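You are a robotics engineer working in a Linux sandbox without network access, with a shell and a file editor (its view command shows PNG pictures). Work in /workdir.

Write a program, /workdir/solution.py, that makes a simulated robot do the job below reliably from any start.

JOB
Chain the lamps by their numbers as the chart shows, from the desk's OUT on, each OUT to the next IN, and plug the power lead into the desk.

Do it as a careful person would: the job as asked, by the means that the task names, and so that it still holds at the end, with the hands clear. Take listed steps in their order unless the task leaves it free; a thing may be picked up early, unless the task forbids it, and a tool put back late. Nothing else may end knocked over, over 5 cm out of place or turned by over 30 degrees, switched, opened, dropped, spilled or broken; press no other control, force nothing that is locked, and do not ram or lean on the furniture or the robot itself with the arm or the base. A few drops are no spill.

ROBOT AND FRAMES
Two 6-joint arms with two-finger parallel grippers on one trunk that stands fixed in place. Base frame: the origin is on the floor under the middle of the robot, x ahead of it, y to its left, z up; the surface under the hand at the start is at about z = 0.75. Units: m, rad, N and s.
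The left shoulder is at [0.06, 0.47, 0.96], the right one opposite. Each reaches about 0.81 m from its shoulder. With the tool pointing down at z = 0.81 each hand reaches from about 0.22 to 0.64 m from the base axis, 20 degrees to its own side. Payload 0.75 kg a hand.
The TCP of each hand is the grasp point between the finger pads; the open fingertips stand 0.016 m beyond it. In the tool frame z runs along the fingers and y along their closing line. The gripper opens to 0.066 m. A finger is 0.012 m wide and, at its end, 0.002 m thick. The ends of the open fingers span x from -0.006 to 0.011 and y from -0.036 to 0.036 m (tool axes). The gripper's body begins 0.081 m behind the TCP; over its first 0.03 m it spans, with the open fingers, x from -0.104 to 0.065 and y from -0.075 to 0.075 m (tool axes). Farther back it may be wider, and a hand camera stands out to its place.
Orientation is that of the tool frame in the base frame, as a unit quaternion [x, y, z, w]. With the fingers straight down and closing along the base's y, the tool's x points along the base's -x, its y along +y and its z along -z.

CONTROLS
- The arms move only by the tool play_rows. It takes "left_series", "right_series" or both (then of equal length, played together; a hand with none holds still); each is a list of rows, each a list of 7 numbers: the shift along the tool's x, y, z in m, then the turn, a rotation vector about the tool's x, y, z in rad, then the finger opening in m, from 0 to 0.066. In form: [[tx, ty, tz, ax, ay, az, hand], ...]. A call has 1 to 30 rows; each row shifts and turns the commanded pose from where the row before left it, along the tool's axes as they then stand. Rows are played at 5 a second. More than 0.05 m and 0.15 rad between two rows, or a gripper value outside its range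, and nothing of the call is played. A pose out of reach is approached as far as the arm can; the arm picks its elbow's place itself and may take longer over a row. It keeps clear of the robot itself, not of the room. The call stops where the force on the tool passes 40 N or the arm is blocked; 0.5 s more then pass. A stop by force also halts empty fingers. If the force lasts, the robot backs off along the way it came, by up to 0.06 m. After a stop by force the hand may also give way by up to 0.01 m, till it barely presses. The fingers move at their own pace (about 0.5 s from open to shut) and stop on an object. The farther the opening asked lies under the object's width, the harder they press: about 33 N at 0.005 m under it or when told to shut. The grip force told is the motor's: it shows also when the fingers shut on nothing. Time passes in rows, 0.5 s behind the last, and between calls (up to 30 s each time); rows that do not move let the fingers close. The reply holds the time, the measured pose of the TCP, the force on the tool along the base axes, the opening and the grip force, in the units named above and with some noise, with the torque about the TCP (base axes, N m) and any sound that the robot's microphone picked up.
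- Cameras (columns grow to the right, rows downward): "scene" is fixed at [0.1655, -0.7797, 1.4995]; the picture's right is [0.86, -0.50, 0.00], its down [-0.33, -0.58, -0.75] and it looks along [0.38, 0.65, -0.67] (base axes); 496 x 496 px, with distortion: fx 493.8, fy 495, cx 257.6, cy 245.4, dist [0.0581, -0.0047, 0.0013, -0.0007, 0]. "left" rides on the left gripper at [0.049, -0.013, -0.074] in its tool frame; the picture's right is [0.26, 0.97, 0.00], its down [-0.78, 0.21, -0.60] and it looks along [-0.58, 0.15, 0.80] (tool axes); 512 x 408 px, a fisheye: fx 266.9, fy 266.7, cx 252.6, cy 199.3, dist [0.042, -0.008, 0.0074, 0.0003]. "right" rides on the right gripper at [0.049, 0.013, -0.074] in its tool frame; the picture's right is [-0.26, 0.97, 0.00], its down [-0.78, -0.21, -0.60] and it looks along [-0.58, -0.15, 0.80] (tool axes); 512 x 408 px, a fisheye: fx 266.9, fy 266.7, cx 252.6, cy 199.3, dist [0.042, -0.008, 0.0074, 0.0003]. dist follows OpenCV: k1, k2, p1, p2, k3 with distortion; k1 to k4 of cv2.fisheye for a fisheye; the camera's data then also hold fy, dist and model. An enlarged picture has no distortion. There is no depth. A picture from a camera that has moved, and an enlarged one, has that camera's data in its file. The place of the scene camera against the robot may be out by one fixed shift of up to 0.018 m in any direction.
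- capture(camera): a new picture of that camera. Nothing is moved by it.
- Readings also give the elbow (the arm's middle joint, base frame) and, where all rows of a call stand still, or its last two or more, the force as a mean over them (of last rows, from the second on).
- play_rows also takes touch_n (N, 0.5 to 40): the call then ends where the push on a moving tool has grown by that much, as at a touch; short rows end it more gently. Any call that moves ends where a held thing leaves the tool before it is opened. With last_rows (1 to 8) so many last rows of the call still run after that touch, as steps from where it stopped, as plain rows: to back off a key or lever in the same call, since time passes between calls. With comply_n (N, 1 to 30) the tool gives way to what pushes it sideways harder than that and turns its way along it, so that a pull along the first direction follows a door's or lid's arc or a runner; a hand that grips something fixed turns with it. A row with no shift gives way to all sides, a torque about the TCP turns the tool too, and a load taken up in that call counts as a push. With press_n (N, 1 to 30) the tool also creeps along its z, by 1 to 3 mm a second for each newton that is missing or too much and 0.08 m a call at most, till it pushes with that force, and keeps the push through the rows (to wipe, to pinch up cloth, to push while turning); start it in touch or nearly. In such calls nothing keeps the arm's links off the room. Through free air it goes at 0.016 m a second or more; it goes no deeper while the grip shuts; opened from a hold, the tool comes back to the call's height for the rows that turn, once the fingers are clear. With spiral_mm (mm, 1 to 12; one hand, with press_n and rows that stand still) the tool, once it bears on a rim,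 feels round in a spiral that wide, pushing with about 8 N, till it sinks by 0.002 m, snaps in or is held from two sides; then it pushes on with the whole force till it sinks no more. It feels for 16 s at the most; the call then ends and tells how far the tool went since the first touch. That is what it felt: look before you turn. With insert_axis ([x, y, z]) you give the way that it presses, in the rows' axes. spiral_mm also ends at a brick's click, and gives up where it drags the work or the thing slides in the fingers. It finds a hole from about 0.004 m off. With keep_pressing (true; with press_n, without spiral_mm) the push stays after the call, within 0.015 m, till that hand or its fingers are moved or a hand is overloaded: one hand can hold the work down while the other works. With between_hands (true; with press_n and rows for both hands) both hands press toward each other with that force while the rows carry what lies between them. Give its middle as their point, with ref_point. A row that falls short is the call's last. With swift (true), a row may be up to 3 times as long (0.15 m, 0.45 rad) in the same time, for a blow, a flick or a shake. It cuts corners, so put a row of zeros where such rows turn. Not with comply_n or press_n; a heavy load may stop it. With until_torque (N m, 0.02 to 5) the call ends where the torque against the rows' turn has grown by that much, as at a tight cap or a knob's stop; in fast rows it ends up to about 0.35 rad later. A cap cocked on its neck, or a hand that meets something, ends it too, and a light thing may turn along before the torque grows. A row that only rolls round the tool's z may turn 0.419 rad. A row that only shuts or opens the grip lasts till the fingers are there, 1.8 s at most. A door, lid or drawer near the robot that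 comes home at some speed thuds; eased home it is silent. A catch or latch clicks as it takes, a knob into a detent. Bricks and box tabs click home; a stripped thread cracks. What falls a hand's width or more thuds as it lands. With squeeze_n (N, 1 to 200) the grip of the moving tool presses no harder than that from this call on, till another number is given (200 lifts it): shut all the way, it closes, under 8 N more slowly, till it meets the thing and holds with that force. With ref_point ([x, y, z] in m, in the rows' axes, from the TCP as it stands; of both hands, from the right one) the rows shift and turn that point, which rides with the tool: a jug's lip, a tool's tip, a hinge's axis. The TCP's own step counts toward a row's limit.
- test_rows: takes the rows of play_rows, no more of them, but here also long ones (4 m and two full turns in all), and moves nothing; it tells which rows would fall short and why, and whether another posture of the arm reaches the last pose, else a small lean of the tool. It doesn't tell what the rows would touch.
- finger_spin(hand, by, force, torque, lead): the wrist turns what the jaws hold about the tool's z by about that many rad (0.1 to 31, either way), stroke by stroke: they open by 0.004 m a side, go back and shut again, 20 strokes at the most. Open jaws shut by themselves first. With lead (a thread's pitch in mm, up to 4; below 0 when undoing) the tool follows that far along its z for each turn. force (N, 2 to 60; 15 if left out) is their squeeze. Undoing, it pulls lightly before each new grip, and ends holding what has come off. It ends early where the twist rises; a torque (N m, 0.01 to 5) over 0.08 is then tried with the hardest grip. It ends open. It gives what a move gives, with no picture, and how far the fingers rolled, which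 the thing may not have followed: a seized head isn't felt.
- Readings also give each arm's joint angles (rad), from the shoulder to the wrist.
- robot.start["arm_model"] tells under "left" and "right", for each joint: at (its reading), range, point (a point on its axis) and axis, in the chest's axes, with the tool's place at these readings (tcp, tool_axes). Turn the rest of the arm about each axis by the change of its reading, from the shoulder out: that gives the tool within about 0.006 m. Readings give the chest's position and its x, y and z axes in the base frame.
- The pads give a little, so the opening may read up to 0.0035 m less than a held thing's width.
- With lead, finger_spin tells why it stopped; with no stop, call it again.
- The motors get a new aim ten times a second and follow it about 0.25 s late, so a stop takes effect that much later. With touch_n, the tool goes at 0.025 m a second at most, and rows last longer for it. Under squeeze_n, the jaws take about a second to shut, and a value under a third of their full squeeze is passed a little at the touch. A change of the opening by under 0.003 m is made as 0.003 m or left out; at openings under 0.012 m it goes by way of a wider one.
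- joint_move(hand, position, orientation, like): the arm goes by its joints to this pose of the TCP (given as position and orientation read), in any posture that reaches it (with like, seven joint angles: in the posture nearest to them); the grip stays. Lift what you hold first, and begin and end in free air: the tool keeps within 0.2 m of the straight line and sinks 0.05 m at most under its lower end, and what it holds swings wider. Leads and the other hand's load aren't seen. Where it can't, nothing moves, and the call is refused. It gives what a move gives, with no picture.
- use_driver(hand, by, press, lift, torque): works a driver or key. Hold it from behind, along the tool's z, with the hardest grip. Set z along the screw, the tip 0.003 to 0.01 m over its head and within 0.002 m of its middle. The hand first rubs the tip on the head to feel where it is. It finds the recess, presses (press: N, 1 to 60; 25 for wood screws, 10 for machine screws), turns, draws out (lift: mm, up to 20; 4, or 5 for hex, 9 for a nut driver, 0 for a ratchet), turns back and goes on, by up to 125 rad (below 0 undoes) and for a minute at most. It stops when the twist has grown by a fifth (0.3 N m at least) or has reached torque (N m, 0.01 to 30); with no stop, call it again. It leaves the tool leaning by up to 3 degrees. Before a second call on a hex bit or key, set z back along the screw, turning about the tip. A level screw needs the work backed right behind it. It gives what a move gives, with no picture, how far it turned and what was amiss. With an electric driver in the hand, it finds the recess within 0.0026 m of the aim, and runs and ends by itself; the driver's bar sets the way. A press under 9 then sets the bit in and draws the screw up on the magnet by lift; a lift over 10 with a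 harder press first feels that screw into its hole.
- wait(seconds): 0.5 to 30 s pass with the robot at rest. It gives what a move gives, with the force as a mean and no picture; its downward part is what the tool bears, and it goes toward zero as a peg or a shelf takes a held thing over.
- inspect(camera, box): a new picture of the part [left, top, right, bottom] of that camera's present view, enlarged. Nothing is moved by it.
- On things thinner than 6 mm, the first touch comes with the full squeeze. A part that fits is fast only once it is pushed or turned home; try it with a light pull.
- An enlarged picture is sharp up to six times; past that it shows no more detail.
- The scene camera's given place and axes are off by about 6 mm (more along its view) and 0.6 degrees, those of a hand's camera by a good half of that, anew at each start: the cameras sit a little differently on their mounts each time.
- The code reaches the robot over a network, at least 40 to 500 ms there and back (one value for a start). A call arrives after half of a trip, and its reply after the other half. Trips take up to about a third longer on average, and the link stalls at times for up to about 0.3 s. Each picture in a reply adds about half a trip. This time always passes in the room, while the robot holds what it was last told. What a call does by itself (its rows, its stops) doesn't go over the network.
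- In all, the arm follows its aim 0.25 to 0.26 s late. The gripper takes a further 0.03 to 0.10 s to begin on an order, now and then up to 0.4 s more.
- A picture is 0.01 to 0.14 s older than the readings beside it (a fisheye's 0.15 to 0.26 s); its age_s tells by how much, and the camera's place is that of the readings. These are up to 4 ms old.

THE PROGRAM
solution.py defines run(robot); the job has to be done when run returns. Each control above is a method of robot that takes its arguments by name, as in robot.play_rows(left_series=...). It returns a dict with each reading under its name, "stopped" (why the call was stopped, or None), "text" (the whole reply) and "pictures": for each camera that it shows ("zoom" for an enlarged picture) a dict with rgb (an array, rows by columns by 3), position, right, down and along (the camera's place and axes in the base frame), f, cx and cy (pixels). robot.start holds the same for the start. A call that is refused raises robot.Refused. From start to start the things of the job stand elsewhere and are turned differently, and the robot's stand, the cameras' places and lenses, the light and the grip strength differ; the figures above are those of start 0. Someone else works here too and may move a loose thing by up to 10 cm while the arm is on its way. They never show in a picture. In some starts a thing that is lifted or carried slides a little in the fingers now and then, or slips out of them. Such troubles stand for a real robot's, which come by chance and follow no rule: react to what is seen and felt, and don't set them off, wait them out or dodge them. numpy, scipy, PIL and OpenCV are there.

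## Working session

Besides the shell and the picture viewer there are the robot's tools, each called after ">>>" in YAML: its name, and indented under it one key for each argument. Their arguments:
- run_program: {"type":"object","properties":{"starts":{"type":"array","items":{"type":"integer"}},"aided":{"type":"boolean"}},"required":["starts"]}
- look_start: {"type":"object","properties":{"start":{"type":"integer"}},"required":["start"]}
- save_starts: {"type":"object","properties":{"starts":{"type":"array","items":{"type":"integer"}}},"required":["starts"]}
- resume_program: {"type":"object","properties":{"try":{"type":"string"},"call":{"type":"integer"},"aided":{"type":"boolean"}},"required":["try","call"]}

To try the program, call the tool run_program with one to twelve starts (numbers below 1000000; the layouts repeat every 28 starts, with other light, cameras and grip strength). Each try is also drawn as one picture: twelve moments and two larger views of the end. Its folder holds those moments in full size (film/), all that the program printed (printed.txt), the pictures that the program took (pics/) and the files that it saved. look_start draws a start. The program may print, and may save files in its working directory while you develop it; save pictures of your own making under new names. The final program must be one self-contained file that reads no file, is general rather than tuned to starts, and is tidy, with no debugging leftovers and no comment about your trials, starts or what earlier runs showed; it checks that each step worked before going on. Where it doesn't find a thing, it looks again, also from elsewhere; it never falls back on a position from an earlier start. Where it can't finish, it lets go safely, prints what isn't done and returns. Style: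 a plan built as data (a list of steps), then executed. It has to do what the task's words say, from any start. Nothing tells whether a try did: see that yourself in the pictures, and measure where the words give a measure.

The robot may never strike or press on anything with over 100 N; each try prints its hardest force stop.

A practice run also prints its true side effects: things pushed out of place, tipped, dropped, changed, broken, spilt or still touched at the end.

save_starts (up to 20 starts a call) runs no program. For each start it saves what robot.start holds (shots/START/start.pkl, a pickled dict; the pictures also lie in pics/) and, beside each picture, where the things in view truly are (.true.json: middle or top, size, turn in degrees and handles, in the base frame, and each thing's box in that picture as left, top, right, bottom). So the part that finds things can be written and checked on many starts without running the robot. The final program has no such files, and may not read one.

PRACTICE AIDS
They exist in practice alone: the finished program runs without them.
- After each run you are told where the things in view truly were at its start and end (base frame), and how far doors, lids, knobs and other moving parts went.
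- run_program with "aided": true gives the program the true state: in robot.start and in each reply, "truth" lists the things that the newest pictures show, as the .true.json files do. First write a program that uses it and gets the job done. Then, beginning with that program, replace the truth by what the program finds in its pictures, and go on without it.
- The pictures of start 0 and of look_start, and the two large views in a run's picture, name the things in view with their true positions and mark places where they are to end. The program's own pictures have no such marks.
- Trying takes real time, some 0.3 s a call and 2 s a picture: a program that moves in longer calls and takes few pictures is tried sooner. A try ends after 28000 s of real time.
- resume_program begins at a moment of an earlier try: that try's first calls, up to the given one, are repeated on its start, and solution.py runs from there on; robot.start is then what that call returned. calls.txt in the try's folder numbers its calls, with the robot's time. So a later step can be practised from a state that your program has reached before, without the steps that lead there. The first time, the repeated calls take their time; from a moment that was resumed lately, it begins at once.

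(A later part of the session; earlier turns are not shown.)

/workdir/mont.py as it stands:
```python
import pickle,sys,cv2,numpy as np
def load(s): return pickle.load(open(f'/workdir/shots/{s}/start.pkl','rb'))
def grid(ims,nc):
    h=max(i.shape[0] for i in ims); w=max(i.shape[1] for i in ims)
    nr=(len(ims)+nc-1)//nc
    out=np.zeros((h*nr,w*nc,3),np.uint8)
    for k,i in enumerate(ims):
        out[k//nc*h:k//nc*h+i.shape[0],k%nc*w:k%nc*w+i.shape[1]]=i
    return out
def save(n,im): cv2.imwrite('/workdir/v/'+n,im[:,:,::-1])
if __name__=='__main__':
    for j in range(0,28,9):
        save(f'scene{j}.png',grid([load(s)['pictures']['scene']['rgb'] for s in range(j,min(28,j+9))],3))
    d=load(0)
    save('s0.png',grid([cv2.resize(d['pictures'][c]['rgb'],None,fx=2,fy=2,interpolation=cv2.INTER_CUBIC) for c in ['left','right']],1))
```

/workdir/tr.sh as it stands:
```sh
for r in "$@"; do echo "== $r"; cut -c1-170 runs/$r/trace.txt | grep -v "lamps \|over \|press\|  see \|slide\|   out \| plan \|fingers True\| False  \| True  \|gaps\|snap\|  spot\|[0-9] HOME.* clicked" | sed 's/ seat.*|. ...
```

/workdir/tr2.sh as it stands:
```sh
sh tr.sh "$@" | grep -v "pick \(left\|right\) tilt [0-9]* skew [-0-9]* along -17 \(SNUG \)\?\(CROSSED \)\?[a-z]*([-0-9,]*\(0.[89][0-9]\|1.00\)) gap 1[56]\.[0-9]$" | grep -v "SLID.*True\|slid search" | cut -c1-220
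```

```bash
cd /workdir; for d in runs/034_*; do echo $d $(grep -c "^ *[0-9]* *[0-9]* HOME.*clicked" $d/trace.txt) $(grep -c "NOT HOME" $d/trace.txt) $(grep -c WIGGLE $d/trace.txt) $(grep -c pop $d/trace.txt); done; sh tr2.sh $(ls runs | grep ^034_) | head -150
```

```text
runs/034_start1000 22 0 2 0
runs/034_start1501 22 0 4 0
runs/034_start1502 22 0 0 0
runs/034_start1503 22 0 1 0
runs/034_start1504 22 0 4 0
runs/034_start1505 22 0 1 0
runs/034_start1506 22 0 5 0
runs/034_start1507 22 0 1 0
runs/034_start1508 22 0 0 0
runs/034_start1509 22 0 1 0
runs/034_start1510 22 0 1 0
runs/034_start1511 22 0 1 0
== 034_start1000
 205 246 IN THE WAY lamp 2's OUT blu(429,-231,36,0.94) of lamp 3's OUT by 14
 220 265 put down 407.1 -208.8 h51.1
 262 314 pick right tilt 22 skew 0 along -17 HEMMED whi(428,-124,34,0.88) gap 15.8
 298 357 pick right tilt 18 skew 0 along -24 SNUG CROSSED blu(380,-233,49,0.82) gap 15.8
== 034_start1501
 135 178 IN THE WAY lamp 1's OUT whi(464,-180,21,0.88) of lamp 2's OUT by 5
 150 198 put down 465.4 -214.4 h5.6
 264 346 pick right tilt 35 skew 22 along -17 HEMMED whi(464,-101,61,0.86) gap 15.7
== 034_start1502
 246 372 TIPLESS
 248 376 pick right tilt 35 skew 22 along -17 HEMMED whi(398,-50,62,0.90) gap 16.2
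 251 383 >>> lamp 3's IN: the white plug has turned in the fingers
 258 392 FIND UNIT 508.5 -30.8 750.0 | 0.0 0.0 -0.1 backed True doubted False
 269 410 pick right tilt 35 skew 22 along -17 HEMMED whi(407,-43,80,0.90) gap 16.0
 302 462 pick right tilt 22 skew 0 along -17 CROSSED HEMMED blu(388,-124,27,0.89) gap 16.0
== 034_start1503
 121 181 IN THE WAY lamp 1's OUT whi(525,-162,4,0.79) of lamp 2's OUT by 20
 136 204 put down 504.2 -220.5 h-24.5
 293 425 pick right tilt 26 skew 0 along -17 SNUG CROSSED HEMMED blu(443,-171,18,0.79) gap 16.0
== 034_start1504
 214 290 IN THE WAY lamp 2's OUT blu(429,-228,36,0.93) of lamp 3's OUT by 14
 229 311 put down 406.5 -205.3 h51.6
 273 369 pick right tilt 22 skew 0 along -17 HEMMED whi(427,-121,34,0.92) gap 16.0
 307 414 pick right tilt 18 skew 0 along -24 SNUG CROSSED blu(382,-232,49,0.88) gap 16.0
 365 487 STAGING ora(328,-383,15,0.78) for [ 502.2 -360.8]
 380 512 put down 447.7 -534.6 h-25.9
== 034_start1505
 117 150 IN THE WAY lamp 1's OUT whi(446,-198,31,0.85) of lamp 2's OUT by 25
 132 170 put down 448.6 -266.8 h-1.8
 247 307 pick right tilt 18 skew 0 along -17 HEMMED whi(421,-150,36,0.91) gap 15.9
 282 351 pick right tilt 18 skew 0 along -17 SNUG HEMMED blu(384,-285,-75,0.89) gap 15.9
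== 034_start1506
 186 259 IN THE WAY lamp 2's OUT blu(495,-341,14,0.94) of lamp 3's OUT by 13
 201 281 put down 495.6 -364.0 h3.7
 247 341 pick right tilt 18 skew 0 along -17 HEMMED whi(482,-215,35,0.89) gap 16.0
== 034_start1507
 121 191 IN THE WAY lamp 1's OUT whi(379,-179,25,0.86) of lamp 2's OUT by 20
 136 216 put down 391.3 -225.6 h3.8
 230 361 pick right tilt 18 skew 0 along -17 HEMMED whi(392,-222,5,0.99) gap 15.9
 266 412 pick right tilt 18 skew 0 along -17 HEMMED whi(368,-115,40,0.89) gap 15.9
== 034_start1508
 128 166 IN THE WAY lamp 1's OUT whi(411,-38,34,0.79) of lamp 2's OUT by 22
 143 187 put down 402.1 -60.4 h28.3
 194 253 STAGING red(390,35,-52,0.89) for [506.5 -82. ]
 209 275 put down 354.5 -57.2 h-78.3
 221 294 pick right tilt 18 skew 0 along -17 HEMMED red(359,-58,-77,1.00) gap 16.0
 254 337 pick right tilt 18 skew 0 along -24 SNUG CROSSED whi(375,-73,30,0.91) gap 15.8
 287 379 pick left tilt 26 skew -22 along -17 SNUG HEMMED whi(405,10,29,0.88) gap 15.8
== 034_start1509
 126 169 IN THE WAY lamp 1's OUT whi(421,-242,32,0.88) of lamp 2's OUT by 15
 141 189 put down 399.6 -230.5 h43.8
 227 299 pick right tilt 18 skew 0 along -17 HEMMED whi(403,-232,43,0.91) gap 15.8
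 261 342 pick right tilt 18 skew -22 along -24 SNUG CROSSED whi(370,-224,9,0.93) gap 15.8
== 034_start1510
 135 186 IN THE WAY lamp 1's OUT whi(478,-178,24,0.88) of lamp 2's OUT by 50
 150 209 put down 468.6 -270.3 h-21.0
 261 356 pick right tilt 22 skew 0 along -17 HEMMED whi(455,-124,51,0.91) gap 15.9
 297 404 pick right tilt 18 skew 0 along -17 CROSSED HEMMED blu(424,-215,13,0.89) gap 15.9
== 034_start1511
 286 364 pick right tilt 22 skew 0 along -17 CROSSED HEMMED blu(384,-129,33,0.88) gap 16.1
```

View /workdir/runs/034_start1508/film.png

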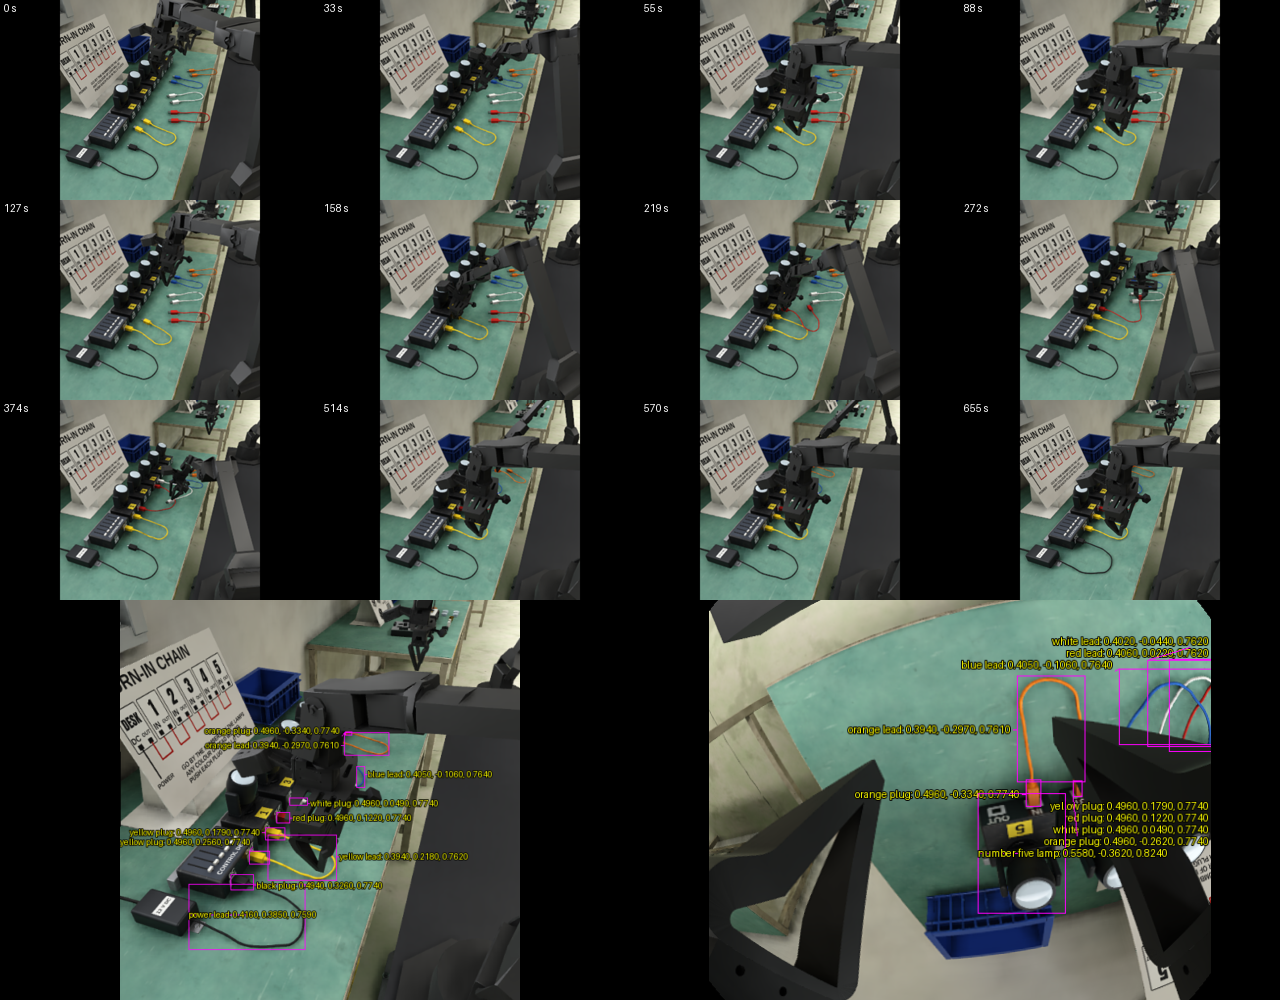

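```bash
cd /workdir && cat src/*.py > solution.py && cp solution.py final_035.py && python3 -m pyflakes solution.py; python3 -c "import solution"; awk 'length>100' solution.py | wc -l; grep -n -i "open(\|pickle\|truth\|trial\|start [0-9]\|debug\|TODO\|imwrite" solution.py; wc -l solution.py
```

```text
0
2036 solution.py
python3.13: No module named pyflakes
```

>>> run_program:
  starts: [2016,2017,2018,2019,2020,2021,2022,2023,2024,2025,2026,2027]

```text
start 2016: the program ran to its end; ended at 584 s after 497 calls; force stops 0; side effects: none; picture: runs/035_start2016/film.png
truly, at the start (base frame, m): yellow lead middle [0.295, 0.181, 0.753]; yellow plug middle [0.401, 0.199, 0.757], turned -96.0 degrees; yellow plug middle [0.395, 0.143, 0.757], turned -96.0 degrees; red lead middle [0.35, -0.025, 0.753]; red plug middle [0.457, -0.016, 0.757], turned -101.0 degrees; red plug middle [0.447, -0.071, 0.757], turned -101.0 degrees; white lead middle [0.276, -0.152, 0.753]; white plug middle [0.375, -0.113, 0.757], turned -83.0 degrees; white plug middle [0.382, -0.168, 0.757], turned -83.0 degrees; blue lead middle [0.244, -0.232, 0.753]; blue plug middle [0.351, -0.24, 0.757], turned -110.0 degrees; blue plug middle [0.332, -0.293, 0.757], turned -110.0 degrees; orange lead middle [0.303, -0.431, 0.753]; orange plug middle [0.399, -0.384, 0.757], turned -79.0 degrees; orange plug middle [0.41, -0.439, 0.757], turned -79.0 degrees; power lead middle [0.402, 0.298, 0.755]
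truly, at the end (base frame, m): yellow lead middle [0.394, 0.118, 0.762]; yellow plug middle [0.496, 0.156, 0.774], turned -90.0 degrees; yellow plug middle [0.496, 0.078, 0.774], turned -90.0 degrees; red lead middle [0.406, -0.078, 0.762]; red plug middle [0.496, 0.022, 0.774], turned -90.0 degrees; red plug middle [0.496, -0.179, 0.774], turned -91.0 degrees; white lead middle [0.402, -0.145, 0.763]; white plug middle [0.495, -0.052, 0.774], turned -89.0 degrees; white plug middle [0.496, -0.235, 0.774], turned -91.0 degrees; blue lead middle [0.404, -0.207, 0.765]; blue plug middle [0.496, -0.108, 0.774], turned -89.0 degrees; blue plug middle [0.496, -0.306, 0.774], turned -91.0 degrees; orange lead middle [0.394, -0.396, 0.762]; orange plug middle [0.496, -0.362, 0.774], turned -91.0 degrees; orange plug middle [0.496, -0.433, 0.774], turned -90.0 degrees; power lead middle [0.416, 0.281, 0.759]

start 2017: the program ran to its end; ended at 631 s after 531 calls; force stops 0; side effects: none; picture: runs/035_start2017/film.png
truly, at the start (base frame, m): yellow lead middle [0.329, 0.146, 0.753]; yellow plug middle [0.418, 0.205, 0.757], turned -71.0 degrees; yellow plug middle [0.436, 0.152, 0.757], turned -71.0 degrees; red lead middle [0.402, 0.016, 0.753]; red plug middle [0.509, 0.03, 0.757], turned -98.0 degrees; red plug middle [0.501, -0.026, 0.757], turned -98.0 degrees; white lead middle [0.351, -0.142, 0.753]; white plug middle [0.443, -0.088, 0.757], turned -74.0 degrees; white plug middle [0.458, -0.142, 0.757], turned -74.0 degrees; blue lead middle [0.353, -0.242, 0.753]; blue plug middle [0.451, -0.198, 0.757], turned -81.0 degrees; blue plug middle [0.459, -0.253, 0.757], turned -81.0 degrees; orange lead middle [0.321, -0.362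, 0.753]; orange plug middle [0.427, -0.349, 0.757], turned -98.0 degrees; orange plug middle [0.419, -0.405, 0.757], turned -98.0 degrees; power lead middle [0.446, 0.295, 0.755]
truly, at the end (base frame, m): yellow lead middle [0.444, 0.122, 0.762]; yellow plug middle [0.546, 0.163, 0.774], turned -90.0 degrees; yellow plug middle [0.546, 0.079, 0.774], turned -90.0 degrees; red lead middle [0.455, -0.077, 0.764]; red plug middle [0.546, 0.022, 0.774], turned -89.0 degrees; red plug middle [0.546, -0.178, 0.774], turned -91.0 degrees; white lead middle [0.453, -0.145, 0.762]; white plug middle [0.546, -0.051, 0.774], turned -89.0 degrees; white plug middle [0.546, -0.234, 0.774], turned -90.0 degrees; blue lead middle [0.454, -0.205, 0.765]; blue plug middle [0.546, -0.107, 0.774], turned -89.0 degrees; blue plug middle [0.546, -0.306, 0.774], turned -91.0 degrees; orange lead middle [0.444, -0.398, 0.762]; orange plug middle [0.546, -0.363, 0.774], turned -90.0 degrees; orange plug middle [0.546, -0.434, 0.774], turned -90.0 degrees; power lead middle [0.466, 0.293, 0.759]

start 2018: the program ran to its end; ended at 721 s after 588 calls; force stops 0; side effects: none; picture: runs/035_start2018/film.png
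truly, at the start (base frame, m): yellow lead middle [0.369, 0.207, 0.753]; yellow plug middle [0.476, 0.195, 0.757], turned -112.0 degrees; yellow plug middle [0.455, 0.143, 0.757], turned -112.0 degrees; red lead middle [0.394, 0.069, 0.753]; red plug middle [0.501, 0.057, 0.757], turned -112.0 degrees; red plug middle [0.48, 0.005, 0.757], turned -112.0 degrees; white lead middle [0.342, -0.108, 0.753]; white plug middle [0.417, -0.031, 0.757], turned -59.0 degrees; white plug middle [0.446, -0.079, 0.757], turned -59.0 degrees; blue lead middle [0.32, -0.21, 0.753]; blue plug middle [0.421, -0.172, 0.757], turned -85.0 degrees; blue plug middle [0.426, -0.228, 0.757], turned -85.0 degrees; orange lead middle [0.368, -0.36, 0.753]; orange plug middle [0.466, -0.317, 0.757], turned -81.0 degrees; orange plug middle [0.475, -0.372, 0.757], turned -81.0 degrees; power lead middle [0.445, 0.348, 0.755]
truly, at the end (base frame, m): yellow lead middle [0.444, 0.171, 0.762]; yellow plug middle [0.546, 0.211, 0.774], turned -90.0 degrees; yellow plug middle [0.546, 0.129, 0.774], turned -90.0 degrees; red lead middle [0.456, -0.027, 0.762]; red plug middle [0.546, 0.072, 0.774], turned -89.0 degrees; red plug middle [0.546, -0.128, 0.774], turned -91.0 degrees; white lead middle [0.453, -0.095, 0.762]; white plug middle [0.546, -0.002, 0.774], turned -89.0 degrees; white plug middle [0.546, -0.184, 0.774], turned -91.0 degrees; blue lead middle [0.455, -0.156, 0.764]; blue plug middle [0.547, -0.058, 0.774], turned -90.0 degrees; blue plug middle [0.546, -0.256, 0.774], turned -91.0 degrees; orange lead middle [0.444, -0.347, 0.763]; orange plug middle [0.546, -0.312, 0.774], turned -90.0 degrees; orange plug middle [0.546, -0.384, 0.774], turned -91.0 degrees; power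 lead middle [0.466, 0.337, 0.759]

start 2019: the program ran to its end; ended at 676 s after 582 calls; force stops 0; side effects: none; picture: runs/035_start2019/film.png
truly, at the start (base frame, m): yellow lead middle [0.398, 0.016, 0.753]; yellow plug middle [0.495, 0.06, 0.757], turned -81.0 degrees; yellow plug middle [0.504, 0.005, 0.757], turned -81.0 degrees; red lead middle [0.34, -0.162, 0.753]; red plug middle [0.427, -0.099, 0.757], turned -69.0 degrees; red plug middle [0.447, -0.151, 0.757], turned -69.0 degrees; white lead middle [0.272, -0.244, 0.752]; white plug middle [0.355, -0.175, 0.758], turned -65.0 degrees; white plug middle [0.378, -0.227, 0.757], turned -65.0 degrees; blue lead middle [0.377, -0.303, 0.753]; blue plug middle [0.484, -0.315, 0.757], turned -111.0 degrees; blue plug middle [0.463, -0.367, 0.757], turned -111.0 degrees; orange lead middle [0.36, -0.511, 0.753]; orange plug middle [0.467, -0.508, 0.757], turned -104.0 degrees; orange plug middle [0.453, -0.562, 0.757], turned -104.0 degrees; power lead middle [0.436, 0.209, 0.755]
truly, at the end (base frame, m): yellow lead middle [0.444, 0.017, 0.762]; yellow plug middle [0.546, 0.062, 0.774], turned -90.0 degrees; yellow plug middle [0.546, -0.024, 0.774], turned -88.0 degrees; red lead middle [0.455, -0.18, 0.762]; red plug middle [0.546, -0.081, 0.774], turned -87.0 degrees; red plug middle [0.546, -0.278, 0.774], turned -91.0 degrees; white lead middle [0.452, -0.243, 0.764]; white plug middle [0.546, -0.151, 0.774], turned -88.0 degrees; white plug middle [0.546, -0.334, 0.774], turned -92.0 degrees; blue lead middle [0.455, -0.305, 0.763]; blue plug middle [0.546, -0.207, 0.774], turned -89.0 degrees; blue plug middle [0.546, -0.406, 0.774], turned -92.0 degrees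; orange lead middle [0.444, -0.505, 0.762]; orange plug middle [0.546, -0.462, 0.774], turned -89.0 degrees; orange plug middle [0.546, -0.547, 0.774], turned -90.0 degrees; power lead middle [0.466, 0.182, 0.759]

start 2020: the program ran to its end; ended at 693 s after 495 calls; force stops 0; side effects: none; picture: runs/035_start2020/film.png
truly, at the start (base frame, m): yellow lead middle [0.396, 0.225, 0.753]; yellow plug middle [0.502, 0.236, 0.757], turned -99.0 degrees; yellow plug middle [0.493, 0.18, 0.757], turned -99.0 degrees; red lead middle [0.388, 0.085, 0.753]; red plug middle [0.495, 0.075, 0.757], turned -110.0 degrees; red plug middle [0.475, 0.022, 0.757], turned -110.0 degrees; white lead middle [0.382, -0.078, 0.753]; white plug middle [0.488, -0.093, 0.757], turned -113.0 degrees; white plug middle [0.466, -0.144, 0.757], turned -113.0 degrees; blue lead middle [0.409, -0.214, 0.753]; blue plug middle [0.515, -0.195, 0.757], turned -94.0 degrees; blue plug middle [0.51, -0.25, 0.757], turned -94.0 degrees; orange lead middle [0.353, -0.299, 0.753]; orange plug middle [0.458, -0.321, 0.757], turned -117.0 degrees; orange plug middle [0.433, -0.371, 0.757], turned -117.0 degrees; power lead middle [0.452, 0.352, 0.755]
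truly, at the end (base frame, m): yellow lead middle [0.444, 0.168, 0.761]; yellow plug middle [0.546, 0.205, 0.774], turned -90.0 degrees; yellow plug middle [0.546, 0.129, 0.774], turned -90.0 degrees; red lead middle [0.455, -0.027, 0.762]; red plug middle [0.546, 0.072, 0.774], turned -88.0 degrees; red plug middle [0.546, -0.128, 0.774], turned -92.0 degrees; white lead middle [0.452, -0.094, 0.763]; white plug middle [0.546, -0.003, 0.774], turned -89.0 degrees; white plug middle [0.546, -0.184, 0.774], turned -91.0 degrees; blue lead middle [0.455, -0.157, 0.765]; blue plug middle [0.546, -0.059, 0.774], turned -90.0 degrees; blue plug middle [0.546, -0.256, 0.774], turned -91.0 degrees; orange lead middle [0.444, -0.348, 0.763]; orange plug middle [0.546, -0.312, 0.774], turned -90.0 degrees; orange plug middle [0.546, -0.383, 0.774], turned -88.0 degrees; power lead middle [0.466, 0.326, 0.759]

start 2021: the program ran to its end; ended at 627 s after 527 calls; force stops 0; side effects: none; picture: runs/035_start2021/film.png
truly, at the start (base frame, m): yellow lead middle [0.249, -0.049, 0.758]; yellow plug middle [0.241, 0.065, 0.758], turned -12.0 degrees; yellow plug middle [0.336, 0.026, 0.758], turned -33.0 degrees; red lead middle [0.251, -0.03, 0.753]; red plug middle [0.348, -0.079, 0.757], turned -127.0 degrees; red plug middle [0.324, -0.1, 0.757], turned -119.0 degrees; white lead middle [0.285, -0.134, 0.753]; white plug middle [0.391, -0.149, 0.757], turned -113.0 degrees; white plug middle [0.369, -0.2, 0.757], turned -113.0 degrees; blue lead middle [0.246, -0.264, 0.753]; blue plug middle [0.351, -0.284, 0.757], turned -116.0 degrees; blue plug middle [0.327, -0.335, 0.757], turned -116.0 degrees; orange lead middle [0.275, -0.387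, 0.753]; orange plug middle [0.382, -0.387, 0.757], turned -105.0 degrees; orange plug middle [0.367, -0.441, 0.757], turned -105.0 degrees; power lead middle [0.345, 0.272, 0.755]
truly, at the end (base frame, m): yellow lead middle [0.344, 0.069, 0.762]; yellow plug middle [0.446, 0.107, 0.774], turned -90.0 degrees; yellow plug middle [0.446, 0.028, 0.774], turned -90.0 degrees; red lead middle [0.356, -0.128, 0.764]; red plug middle [0.446, -0.029, 0.774], turned -90.0 degrees; red plug middle [0.446, -0.229, 0.774], turned -90.0 degrees; white lead middle [0.353, -0.193, 0.762]; white plug middle [0.446, -0.101, 0.774], turned -90.0 degrees; white plug middle [0.446, -0.284, 0.774], turned -92.0 degrees; blue lead middle [0.355, -0.255, 0.765]; blue plug middle [0.446, -0.157, 0.774], turned -90.0 degrees; blue plug middle [0.445, -0.357, 0.774], turned -90.0 degrees; orange lead middle [0.344, -0.45, 0.762]; orange plug middle [0.446, -0.413, 0.774], turned -89.0 degrees; orange plug middle [0.446, -0.485, 0.774], turned -89.0 degrees; power lead middle [0.366, 0.23, 0.76]

start 2022: the program ran to its end; ended at 882 s after 538 calls; force stops 0; side effects: none; picture: runs/035_start2022/film.png
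truly, at the start (base frame, m): yellow lead middle [0.296, 0.314, 0.753]; yellow plug middle [0.401, 0.29, 0.757], turned -118.0 degrees; yellow plug middle [0.374, 0.241, 0.757], turned -118.0 degrees; red lead middle [0.34, 0.175, 0.753]; red plug middle [0.443, 0.208, 0.757], turned -88.0 degrees; red plug middle [0.445, 0.152, 0.757], turned -88.0 degrees; white lead middle [0.257, -0.022, 0.753]; white plug middle [0.363, -0.012, 0.757], turned -100.0 degrees; white plug middle [0.354, -0.067, 0.757], turned -100.0 degrees; blue lead middle [0.342, -0.196, 0.753]; blue plug middle [0.448, -0.177, 0.757], turned -95.0 degrees; blue plug middle [0.443, -0.233, 0.757], turned -95.0 degrees; orange lead middle [0.269, -0.346, 0.753]; orange plug middle [0.334, -0.262, 0.757], turned -53.0 degrees; orange plug middle [0.368, -0.307, 0.757], turned -53.0 degrees; power lead middle [0.4, 0.397, 0.755]
truly, at the end (base frame, m): yellow lead middle [0.394, 0.218, 0.762]; yellow plug middle [0.496, 0.256, 0.774], turned -90.0 degrees; yellow plug middle [0.496, 0.178, 0.774], turned -90.0 degrees; red lead middle [0.405, 0.022, 0.762]; red plug middle [0.496, 0.122, 0.774], turned -88.0 degrees; red plug middle [0.496, -0.078, 0.774], turned -92.0 degrees; white lead middle [0.403, -0.042, 0.763]; white plug middle [0.496, 0.05, 0.774], turned -90.0 degrees; white plug middle [0.496, -0.134, 0.774], turned -91.0 degrees; blue lead middle [0.405, -0.106, 0.764]; blue plug middle [0.496, -0.007, 0.774], turned -90.0 degrees; blue plug middle [0.496, -0.206, 0.774], turned -91.0 degrees; orange lead middle [0.394, -0.297, 0.762]; orange plug middle [0.496, -0.263, 0.774], turned -90.0 degrees; orange plug middle [0.496, -0.334, 0.773], turned -90.0 degrees; power lead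 middle [0.416, 0.385, 0.759]

start 2023: the program ran to its end; ended at 676 s after 542 calls; force stops 0; side effects: none; picture: runs/035_start2023/film.png
truly, at the start (base frame, m): yellow lead middle [0.36, 0.245, 0.753]; yellow plug middle [0.465, 0.269, 0.757], turned -92.0 degrees; yellow plug middle [0.463, 0.213, 0.757], turned -92.0 degrees; red lead middle [0.401, 0.123, 0.753]; red plug middle [0.501, 0.162, 0.757], turned -84.0 degrees; red plug middle [0.507, 0.107, 0.757], turned -84.0 degrees; white lead middle [0.39, -0.028, 0.753]; white plug middle [0.484, 0.022, 0.757], turned -77.0 degrees; white plug middle [0.497, -0.032, 0.757], turned -77.0 degrees; blue lead middle [0.362, -0.196, 0.753]; blue plug middle [0.463, -0.158, 0.757], turned -85.0 degrees; blue plug middle [0.468, -0.214, 0.757], turned -85.0 degrees; orange lead middle [0.403, -0.233, 0.754]; orange plug middle [0.502, -0.274, 0.757], turned -128.0 degrees; orange plug middle [0.467, -0.318, 0.757], turned -128.0 degrees; power lead middle [0.438, 0.413, 0.755]
truly, at the end (base frame, m): yellow lead middle [0.444, 0.219, 0.762]; yellow plug middle [0.546, 0.257, 0.774], turned -90.0 degrees; yellow plug middle [0.546, 0.178, 0.774], turned -90.0 degrees; red lead middle [0.455, 0.022, 0.763]; red plug middle [0.546, 0.122, 0.774], turned -89.0 degrees; red plug middle [0.546, -0.078, 0.774], turned -91.0 degrees; white lead middle [0.453, -0.044, 0.761]; white plug middle [0.546, 0.05, 0.774], turned -88.0 degrees; white plug middle [0.546, -0.135, 0.774], turned -91.0 degrees; blue lead middle [0.456, -0.112, 0.764]; blue plug middle [0.546, -0.006, 0.774], turned -90.0 degrees; blue plug middle [0.546, -0.206, 0.774], turned -91.0 degrees; orange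 lead middle [0.467, -0.253, 0.767]; orange plug middle [0.546, -0.262, 0.774], turned -91.0 degrees; orange plug middle [0.546, -0.333, 0.774], turned -91.0 degrees; power lead middle [0.466, 0.378, 0.759]

start 2024: the program ran to its end; ended at 676 s after 539 calls; force stops 0; side effects: none; picture: runs/035_start2024/film.png
truly, at the start (base frame, m): yellow lead middle [0.35, 0.067, 0.753]; yellow plug middle [0.444, 0.119, 0.757], turned -76.0 degrees; yellow plug middle [0.457, 0.064, 0.757], turned -76.0 degrees; red lead middle [0.393, -0.066, 0.753]; red plug middle [0.467, 0.012, 0.757], turned -59.0 degrees; red plug middle [0.496, -0.036, 0.757], turned -59.0 degrees; white lead middle [0.4, -0.162, 0.753]; white plug middle [0.492, -0.107, 0.757], turned -74.0 degrees; white plug middle [0.507, -0.161, 0.757], turned -74.0 degrees; blue lead middle [0.389, -0.312, 0.753]; blue plug middle [0.481, -0.257, 0.757], turned -74.0 degrees; blue plug middle [0.496, -0.311, 0.757], turned -74.0 degrees; orange lead middle [0.314, -0.443, 0.753]; orange plug middle [0.397, -0.376, 0.757], turned -67.0 degrees; orange plug middle [0.42, -0.428, 0.757], turned -67.0 degrees; power lead middle [0.441, 0.296, 0.755]
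truly, at the end (base frame, m): yellow lead middle [0.444, 0.121, 0.762]; yellow plug middle [0.546, 0.161, 0.774], turned -90.0 degrees; yellow plug middle [0.546, 0.078, 0.774], turned -90.0 degrees; red lead middle [0.456, -0.077, 0.764]; red plug middle [0.546, 0.022, 0.774], turned -90.0 degrees; red plug middle [0.546, -0.178, 0.774], turned -91.0 degrees; white lead middle [0.453, -0.144, 0.762]; white plug middle [0.546, -0.051, 0.774], turned -89.0 degrees; white plug middle [0.546, -0.234, 0.774], turned -91.0 degrees; blue lead middle [0.455, -0.205, 0.765]; blue plug middle [0.546, -0.107, 0.774], turned -89.0 degrees; blue plug middle [0.546, -0.306, 0.774], turned -92.0 degrees; orange lead middle [0.444, -0.397, 0.763]; orange plug middle [0.546, -0.362, 0.774], turned -90.0 degrees; orange plug middle [0.546, -0.433, 0.774], turned -90.0 degrees; power lead middle [0.466, 0.289, 0.759]

start 2025: the program ran to its end; ended at 644 s after 550 calls; force stops 0; side effects: none; picture: runs/035_start2025/film.png
truly, at the start (base frame, m): yellow lead middle [0.343, 0.064, 0.754]; yellow plug middle [0.423, 0.132, 0.757], turned -66.0 degrees; yellow plug middle [0.45, 0.082, 0.758], turned -67.0 degrees; red lead middle [0.402, 0.011, 0.754]; red plug middle [0.498, -0.027, 0.757], turned -129.0 degrees; red plug middle [0.471, -0.077, 0.757], turned -130.0 degrees; white lead middle [0.346, -0.112, 0.753]; white plug middle [0.452, -0.127, 0.757], turned -113.0 degrees; white plug middle [0.43, -0.179, 0.757], turned -113.0 degrees; blue lead middle [0.319, -0.302, 0.753]; blue plug middle [0.419, -0.262, 0.757], turned -83.0 degrees; blue plug middle [0.426, -0.317, 0.757], turned -83.0 degrees; orange lead middle [0.364, -0.486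, 0.753]; orange plug middle [0.462, -0.443, 0.757], turned -81.0 degrees; orange plug middle [0.471, -0.498, 0.757], turned -81.0 degrees; power lead middle [0.438, 0.258, 0.755]
truly, at the end (base frame, m): yellow lead middle [0.462, 0.025, 0.764]; yellow plug middle [0.546, 0.105, 0.774], turned -87.0 degrees; yellow plug middle [0.546, 0.028, 0.774], turned -89.0 degrees; red lead middle [0.46, -0.116, 0.765]; red plug middle [0.546, -0.029, 0.774], turned -90.0 degrees; red plug middle [0.546, -0.228, 0.774], turned -91.0 degrees; white lead middle [0.452, -0.196, 0.763]; white plug middle [0.546, -0.102, 0.774], turned -89.0 degrees; white plug middle [0.546, -0.284, 0.774], turned -92.0 degrees; blue lead middle [0.455, -0.256, 0.765]; blue plug middle [0.546, -0.158, 0.774], turned -90.0 degrees; blue plug middle [0.546, -0.356, 0.774], turned -91.0 degrees; orange lead middle [0.444, -0.453, 0.762]; orange plug middle [0.546, -0.412, 0.774], turned -90.0 degrees; orange plug middle [0.546, -0.497, 0.774], turned -90.0 degrees; power lead middle [0.467, 0.228, 0.759]
lamp 3's IN: the white plug isn't between the fingers

start 2026: the program ran to its end; ended at 996 s after 603 calls; force stops 0; side effects: none; picture: runs/035_start2026/film.png
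truly, at the start (base frame, m): yellow lead middle [0.376, 0.297, 0.753]; yellow plug middle [0.48, 0.274, 0.757], turned -118.0 degrees; yellow plug middle [0.455, 0.224, 0.757], turned -118.0 degrees; red lead middle [0.382, 0.083, 0.753]; red plug middle [0.464, 0.152, 0.757], turned -65.0 degrees; red plug middle [0.488, 0.102, 0.757], turned -65.0 degrees; white lead middle [0.366, -0.053, 0.753]; white plug middle [0.471, -0.029, 0.757], turned -92.0 degrees; white plug middle [0.469, -0.085, 0.757], turned -92.0 degrees; blue lead middle [0.268, -0.153, 0.75]; blue plug middle [0.366, -0.11, 0.757], turned -81.0 degrees; blue plug middle [0.375, -0.165, 0.757], turned -81.0 degrees; orange lead middle [0.338, -0.322, 0.753]; orange plug middle [0.436, -0.279, 0.757], turned -81.0 degrees; orange plug middle [0.444, -0.334, 0.757], turned -81.0 degrees; power lead middle [0.437, 0.417, 0.755]
truly, at the end (base frame, m): yellow lead middle [0.444, 0.218, 0.762]; yellow plug middle [0.546, 0.256, 0.774], turned -90.0 degrees; yellow plug middle [0.546, 0.178, 0.774], turned -90.0 degrees; red lead middle [0.455, 0.023, 0.762]; red plug middle [0.546, 0.122, 0.774], turned -89.0 degrees; red plug middle [0.546, -0.077, 0.774], turned -92.0 degrees; white lead middle [0.453, -0.042, 0.763]; white plug middle [0.546, 0.051, 0.774], turned -89.0 degrees; white plug middle [0.546, -0.134, 0.774], turned -91.0 degrees; blue lead middle [0.455, -0.103, 0.764]; blue plug middle [0.546, -0.006, 0.774], turned -90.0 degrees; blue plug middle [0.546, -0.205, 0.774], turned -93.0 degrees; orange lead middle [0.444, -0.302, 0.762]; orange plug middle [0.546, -0.262, 0.774], turned -90.0 degrees; orange plug middle [0.546, -0.342, 0.774], turned -90.0 degrees; power lead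 middle [0.466, 0.378, 0.759]

start 2027: the program ran to its end; ended at 693 s after 489 calls; force stops 0; side effects: none; picture: runs/035_start2027/film.png
truly, at the start (base frame, m): yellow lead middle [0.328, 0.166, 0.753]; yellow plug middle [0.433, 0.143, 0.757], turned -118.0 degrees; yellow plug middle [0.407, 0.094, 0.757], turned -118.0 degrees; red lead middle [0.293, 0.003, 0.753]; red plug middle [0.4, 0.014, 0.757], turned -100.0 degrees; red plug middle [0.39, -0.042, 0.757], turned -100.0 degrees; white lead middle [0.277, -0.206, 0.753]; white plug middle [0.364, -0.143, 0.757], turned -69.0 degrees; white plug middle [0.384, -0.196, 0.757], turned -69.0 degrees; blue lead middle [0.347, -0.296, 0.753]; blue plug middle [0.454, -0.296, 0.757], turned -105.0 degrees; blue plug middle [0.44, -0.35, 0.757], turned -105.0 degrees; orange lead middle [0.261, -0.359, 0.753]; orange plug middle [0.366, -0.38, 0.757], turned -117.0 degrees; orange plug middle [0.341, -0.43, 0.757], turned -117.0 degrees; power lead middle [0.394, 0.263, 0.756]
truly, at the end (base frame, m): yellow lead middle [0.394, 0.067, 0.762]; yellow plug middle [0.496, 0.106, 0.774], turned -90.0 degrees; yellow plug middle [0.495, 0.027, 0.774], turned -89.0 degrees; red lead middle [0.443, -0.11, 0.784]; red plug middle [0.494, -0.029, 0.774], turned -89.0 degrees; red plug middle [0.495, -0.228, 0.774], turned -93.0 degrees; white lead middle [0.402, -0.192, 0.761]; white plug middle [0.496, -0.101, 0.774], turned -88.0 degrees; white plug middle [0.496, -0.283, 0.774], turned -93.0 degrees; blue lead middle [0.405, -0.256, 0.764]; blue plug middle [0.496, -0.157, 0.774], turned -90.0 degrees; blue plug middle [0.496, -0.356, 0.774], turned -90.0 degrees; orange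 lead middle [0.393, -0.447, 0.762]; orange plug middle [0.496, -0.412, 0.774], turned -90.0 degrees; orange plug middle [0.496, -0.483, 0.774], turned -90.0 degrees; power lead middle [0.418, 0.247, 0.761]
lamp 3's IN: the fingers don't hold the white plug
```

View /workdir/runs/035_start2027/film.png

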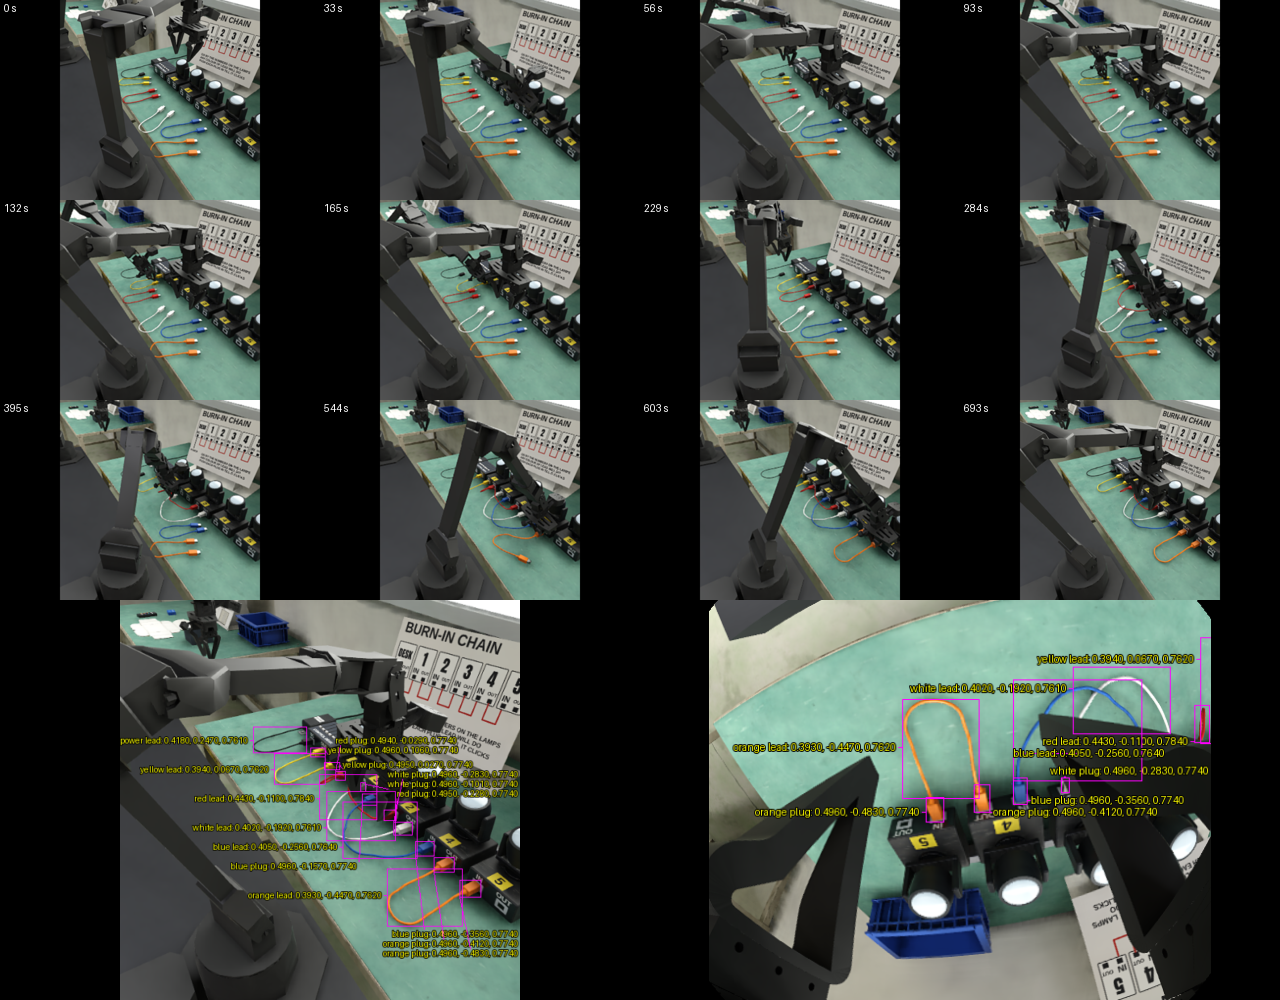

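```bash
cd /workdir; cat pv.py; ls runs/035_start2027; ls runs/035_start2027/pics | grep png | tail -30; for d in runs/035_*; do echo $d $(grep -c snap $d/calls.txt) $(grep -c pop $d/calls.txt); done; tail -5 runs/035_start2027/calls.txt | cut -c1-300
```

```text
import sys,glob,os,cv2,numpy as np
from mont import grid
run=sys.argv[1]; a,b=int(sys.argv[2]),int(sys.argv[3]); cols=int(sys.argv[4]) if len(sys.argv)>4 else 6
ims=[]
for f in sorted(glob.glob(f'runs/{run}/pics/*.png')):
    n=int(os.path.basename(f).split('_')[0])
    if a<=n<=b:
        im=cv2.imread(f); im=cv2.resize(im,(400,400*im.shape[0]//im.shape[1]),interpolation=cv2.INTER_AREA)
        cv2.putText(im,str(n),(4,22),0,0.8,(0,0,255),2); ims.append(im)
g=grid(ims,cols)
if g.shape[1]>1800: g=cv2.resize(g,None,fx=1800/g.shape[1],fy=1800/g.shape[1],interpolation=cv2.INTER_AREA)
cv2.imwrite('v/a.png',g); print(len(ims))
calls.txt
film
film.png
pics
printed.txt
solution.py
428_zoom.png
432_zoom.png
444_zoom.png
446_zoom.png
448_zoom.png
453_zoom.png
456_zoom.png
459_zoom.png
463_zoom.png
467_zoom.png
480_zoom.png
482_zoom.png
484_zoom.png
486_zoom.png
488_zoom.png
490_zoom.png
492_zoom.png
494_zoom.png
496_zoom.png
500_zoom.png
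502_zoom.png
504_zoom.png
506_zoom.png
510_zoom.png
513_zoom.png
516_zoom.png
520_zoom.png
524_zoom.png
537_zoom.png
539_zoom.png
runs/035_start2016 0 0
runs/035_start2017 0 0
runs/035_start2018 0 0
runs/035_start2019 0 0
runs/035_start2020 0 0
runs/035_start2021 0 0
runs/035_start2022 0 0
runs/035_start2023 0 0
runs/035_start2024 0 0
runs/035_start2025 0 0
runs/035_start2026 0 0
runs/035_start2027 0 0
485 686.4 s inspect
486 687.9 s play_rows
487 688.7 s inspect
488 691.8 s play_rows
489 692.8 s play_rows
```

```bash
cd /workdir && python3 pv.py 035_start2027 480 539 5
```

```text
20
```

View /workdir/v/a.png

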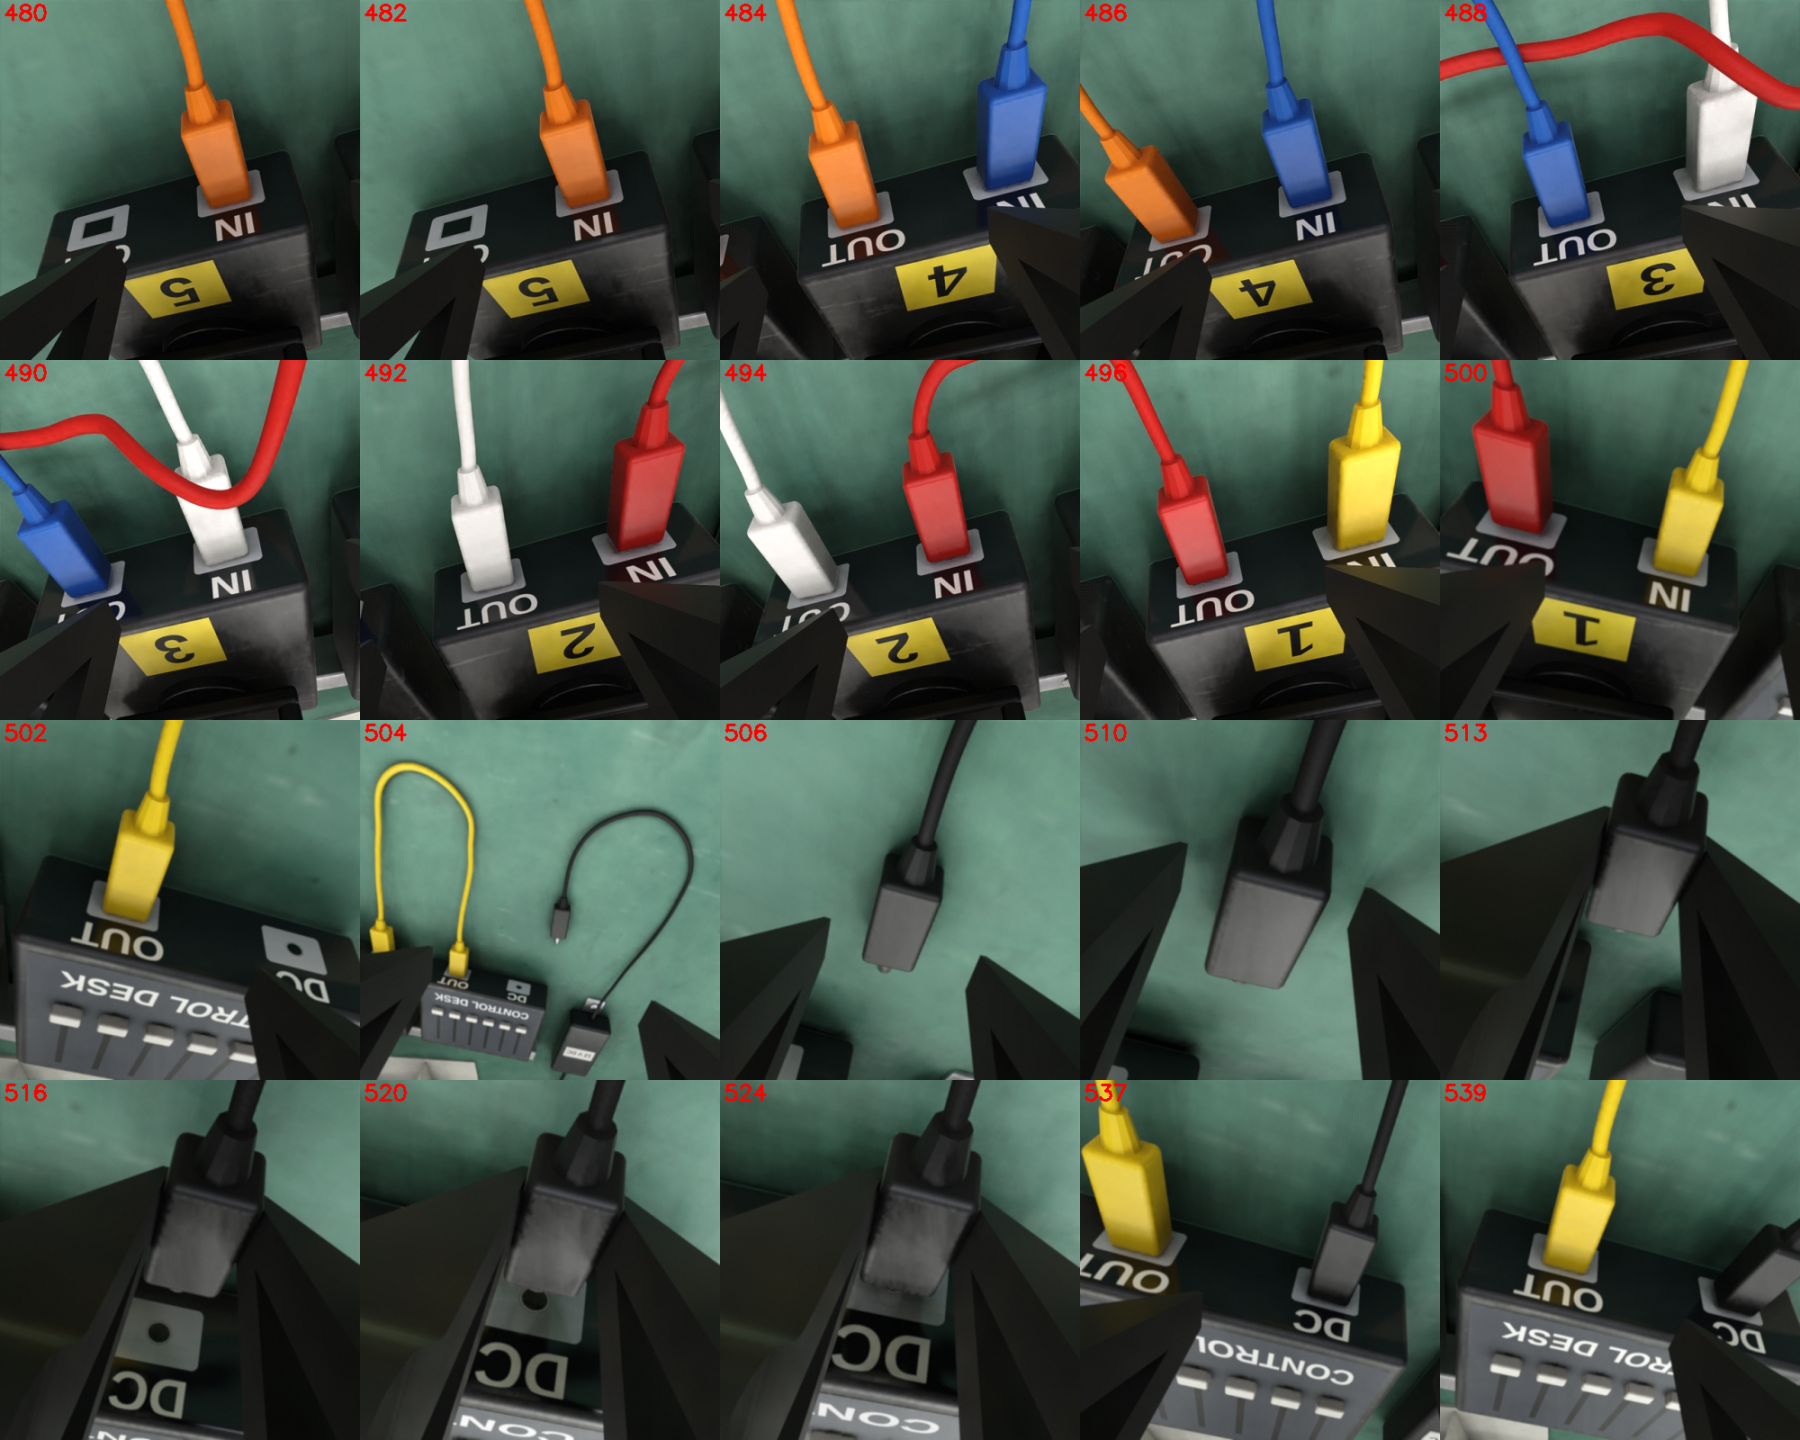

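```bash
cd /workdir && cat > endv.py <<'E'
import sys,glob,os,cv2,numpy as np
from mont import grid
def pics(d): return sorted(glob.glob(d+'/pics/*.png'),key=lambda f:int(os.path.basename(f).split('_')[0]))
def tile(f,t,s=300):
    im=cv2.resize(cv2.imread(f),(s,s),interpolation=cv2.INTER_AREA); cv2.putText(im,t,(4,22),0,0.7,(0,0,255),2); return im
run=sys.argv[1]
ims=[tile(f,d[-4:]) for d in sorted(glob.glob(f'runs/{run}_*')) for f in pics(d)[-2:]]
cv2.imwrite('v/a.png',grid(ims,6))
ims=[tile(f,s+':'+os.path.basename(f)[:3],225) for s in sys.argv[2:] for f in pics(f'runs/{run}_start{s}')[-24:]]
if ims: cv2.imwrite('v/b.png',grid(ims,8))
E
python3 endv.py 035 2023 2025
```

```text
(no output)
```

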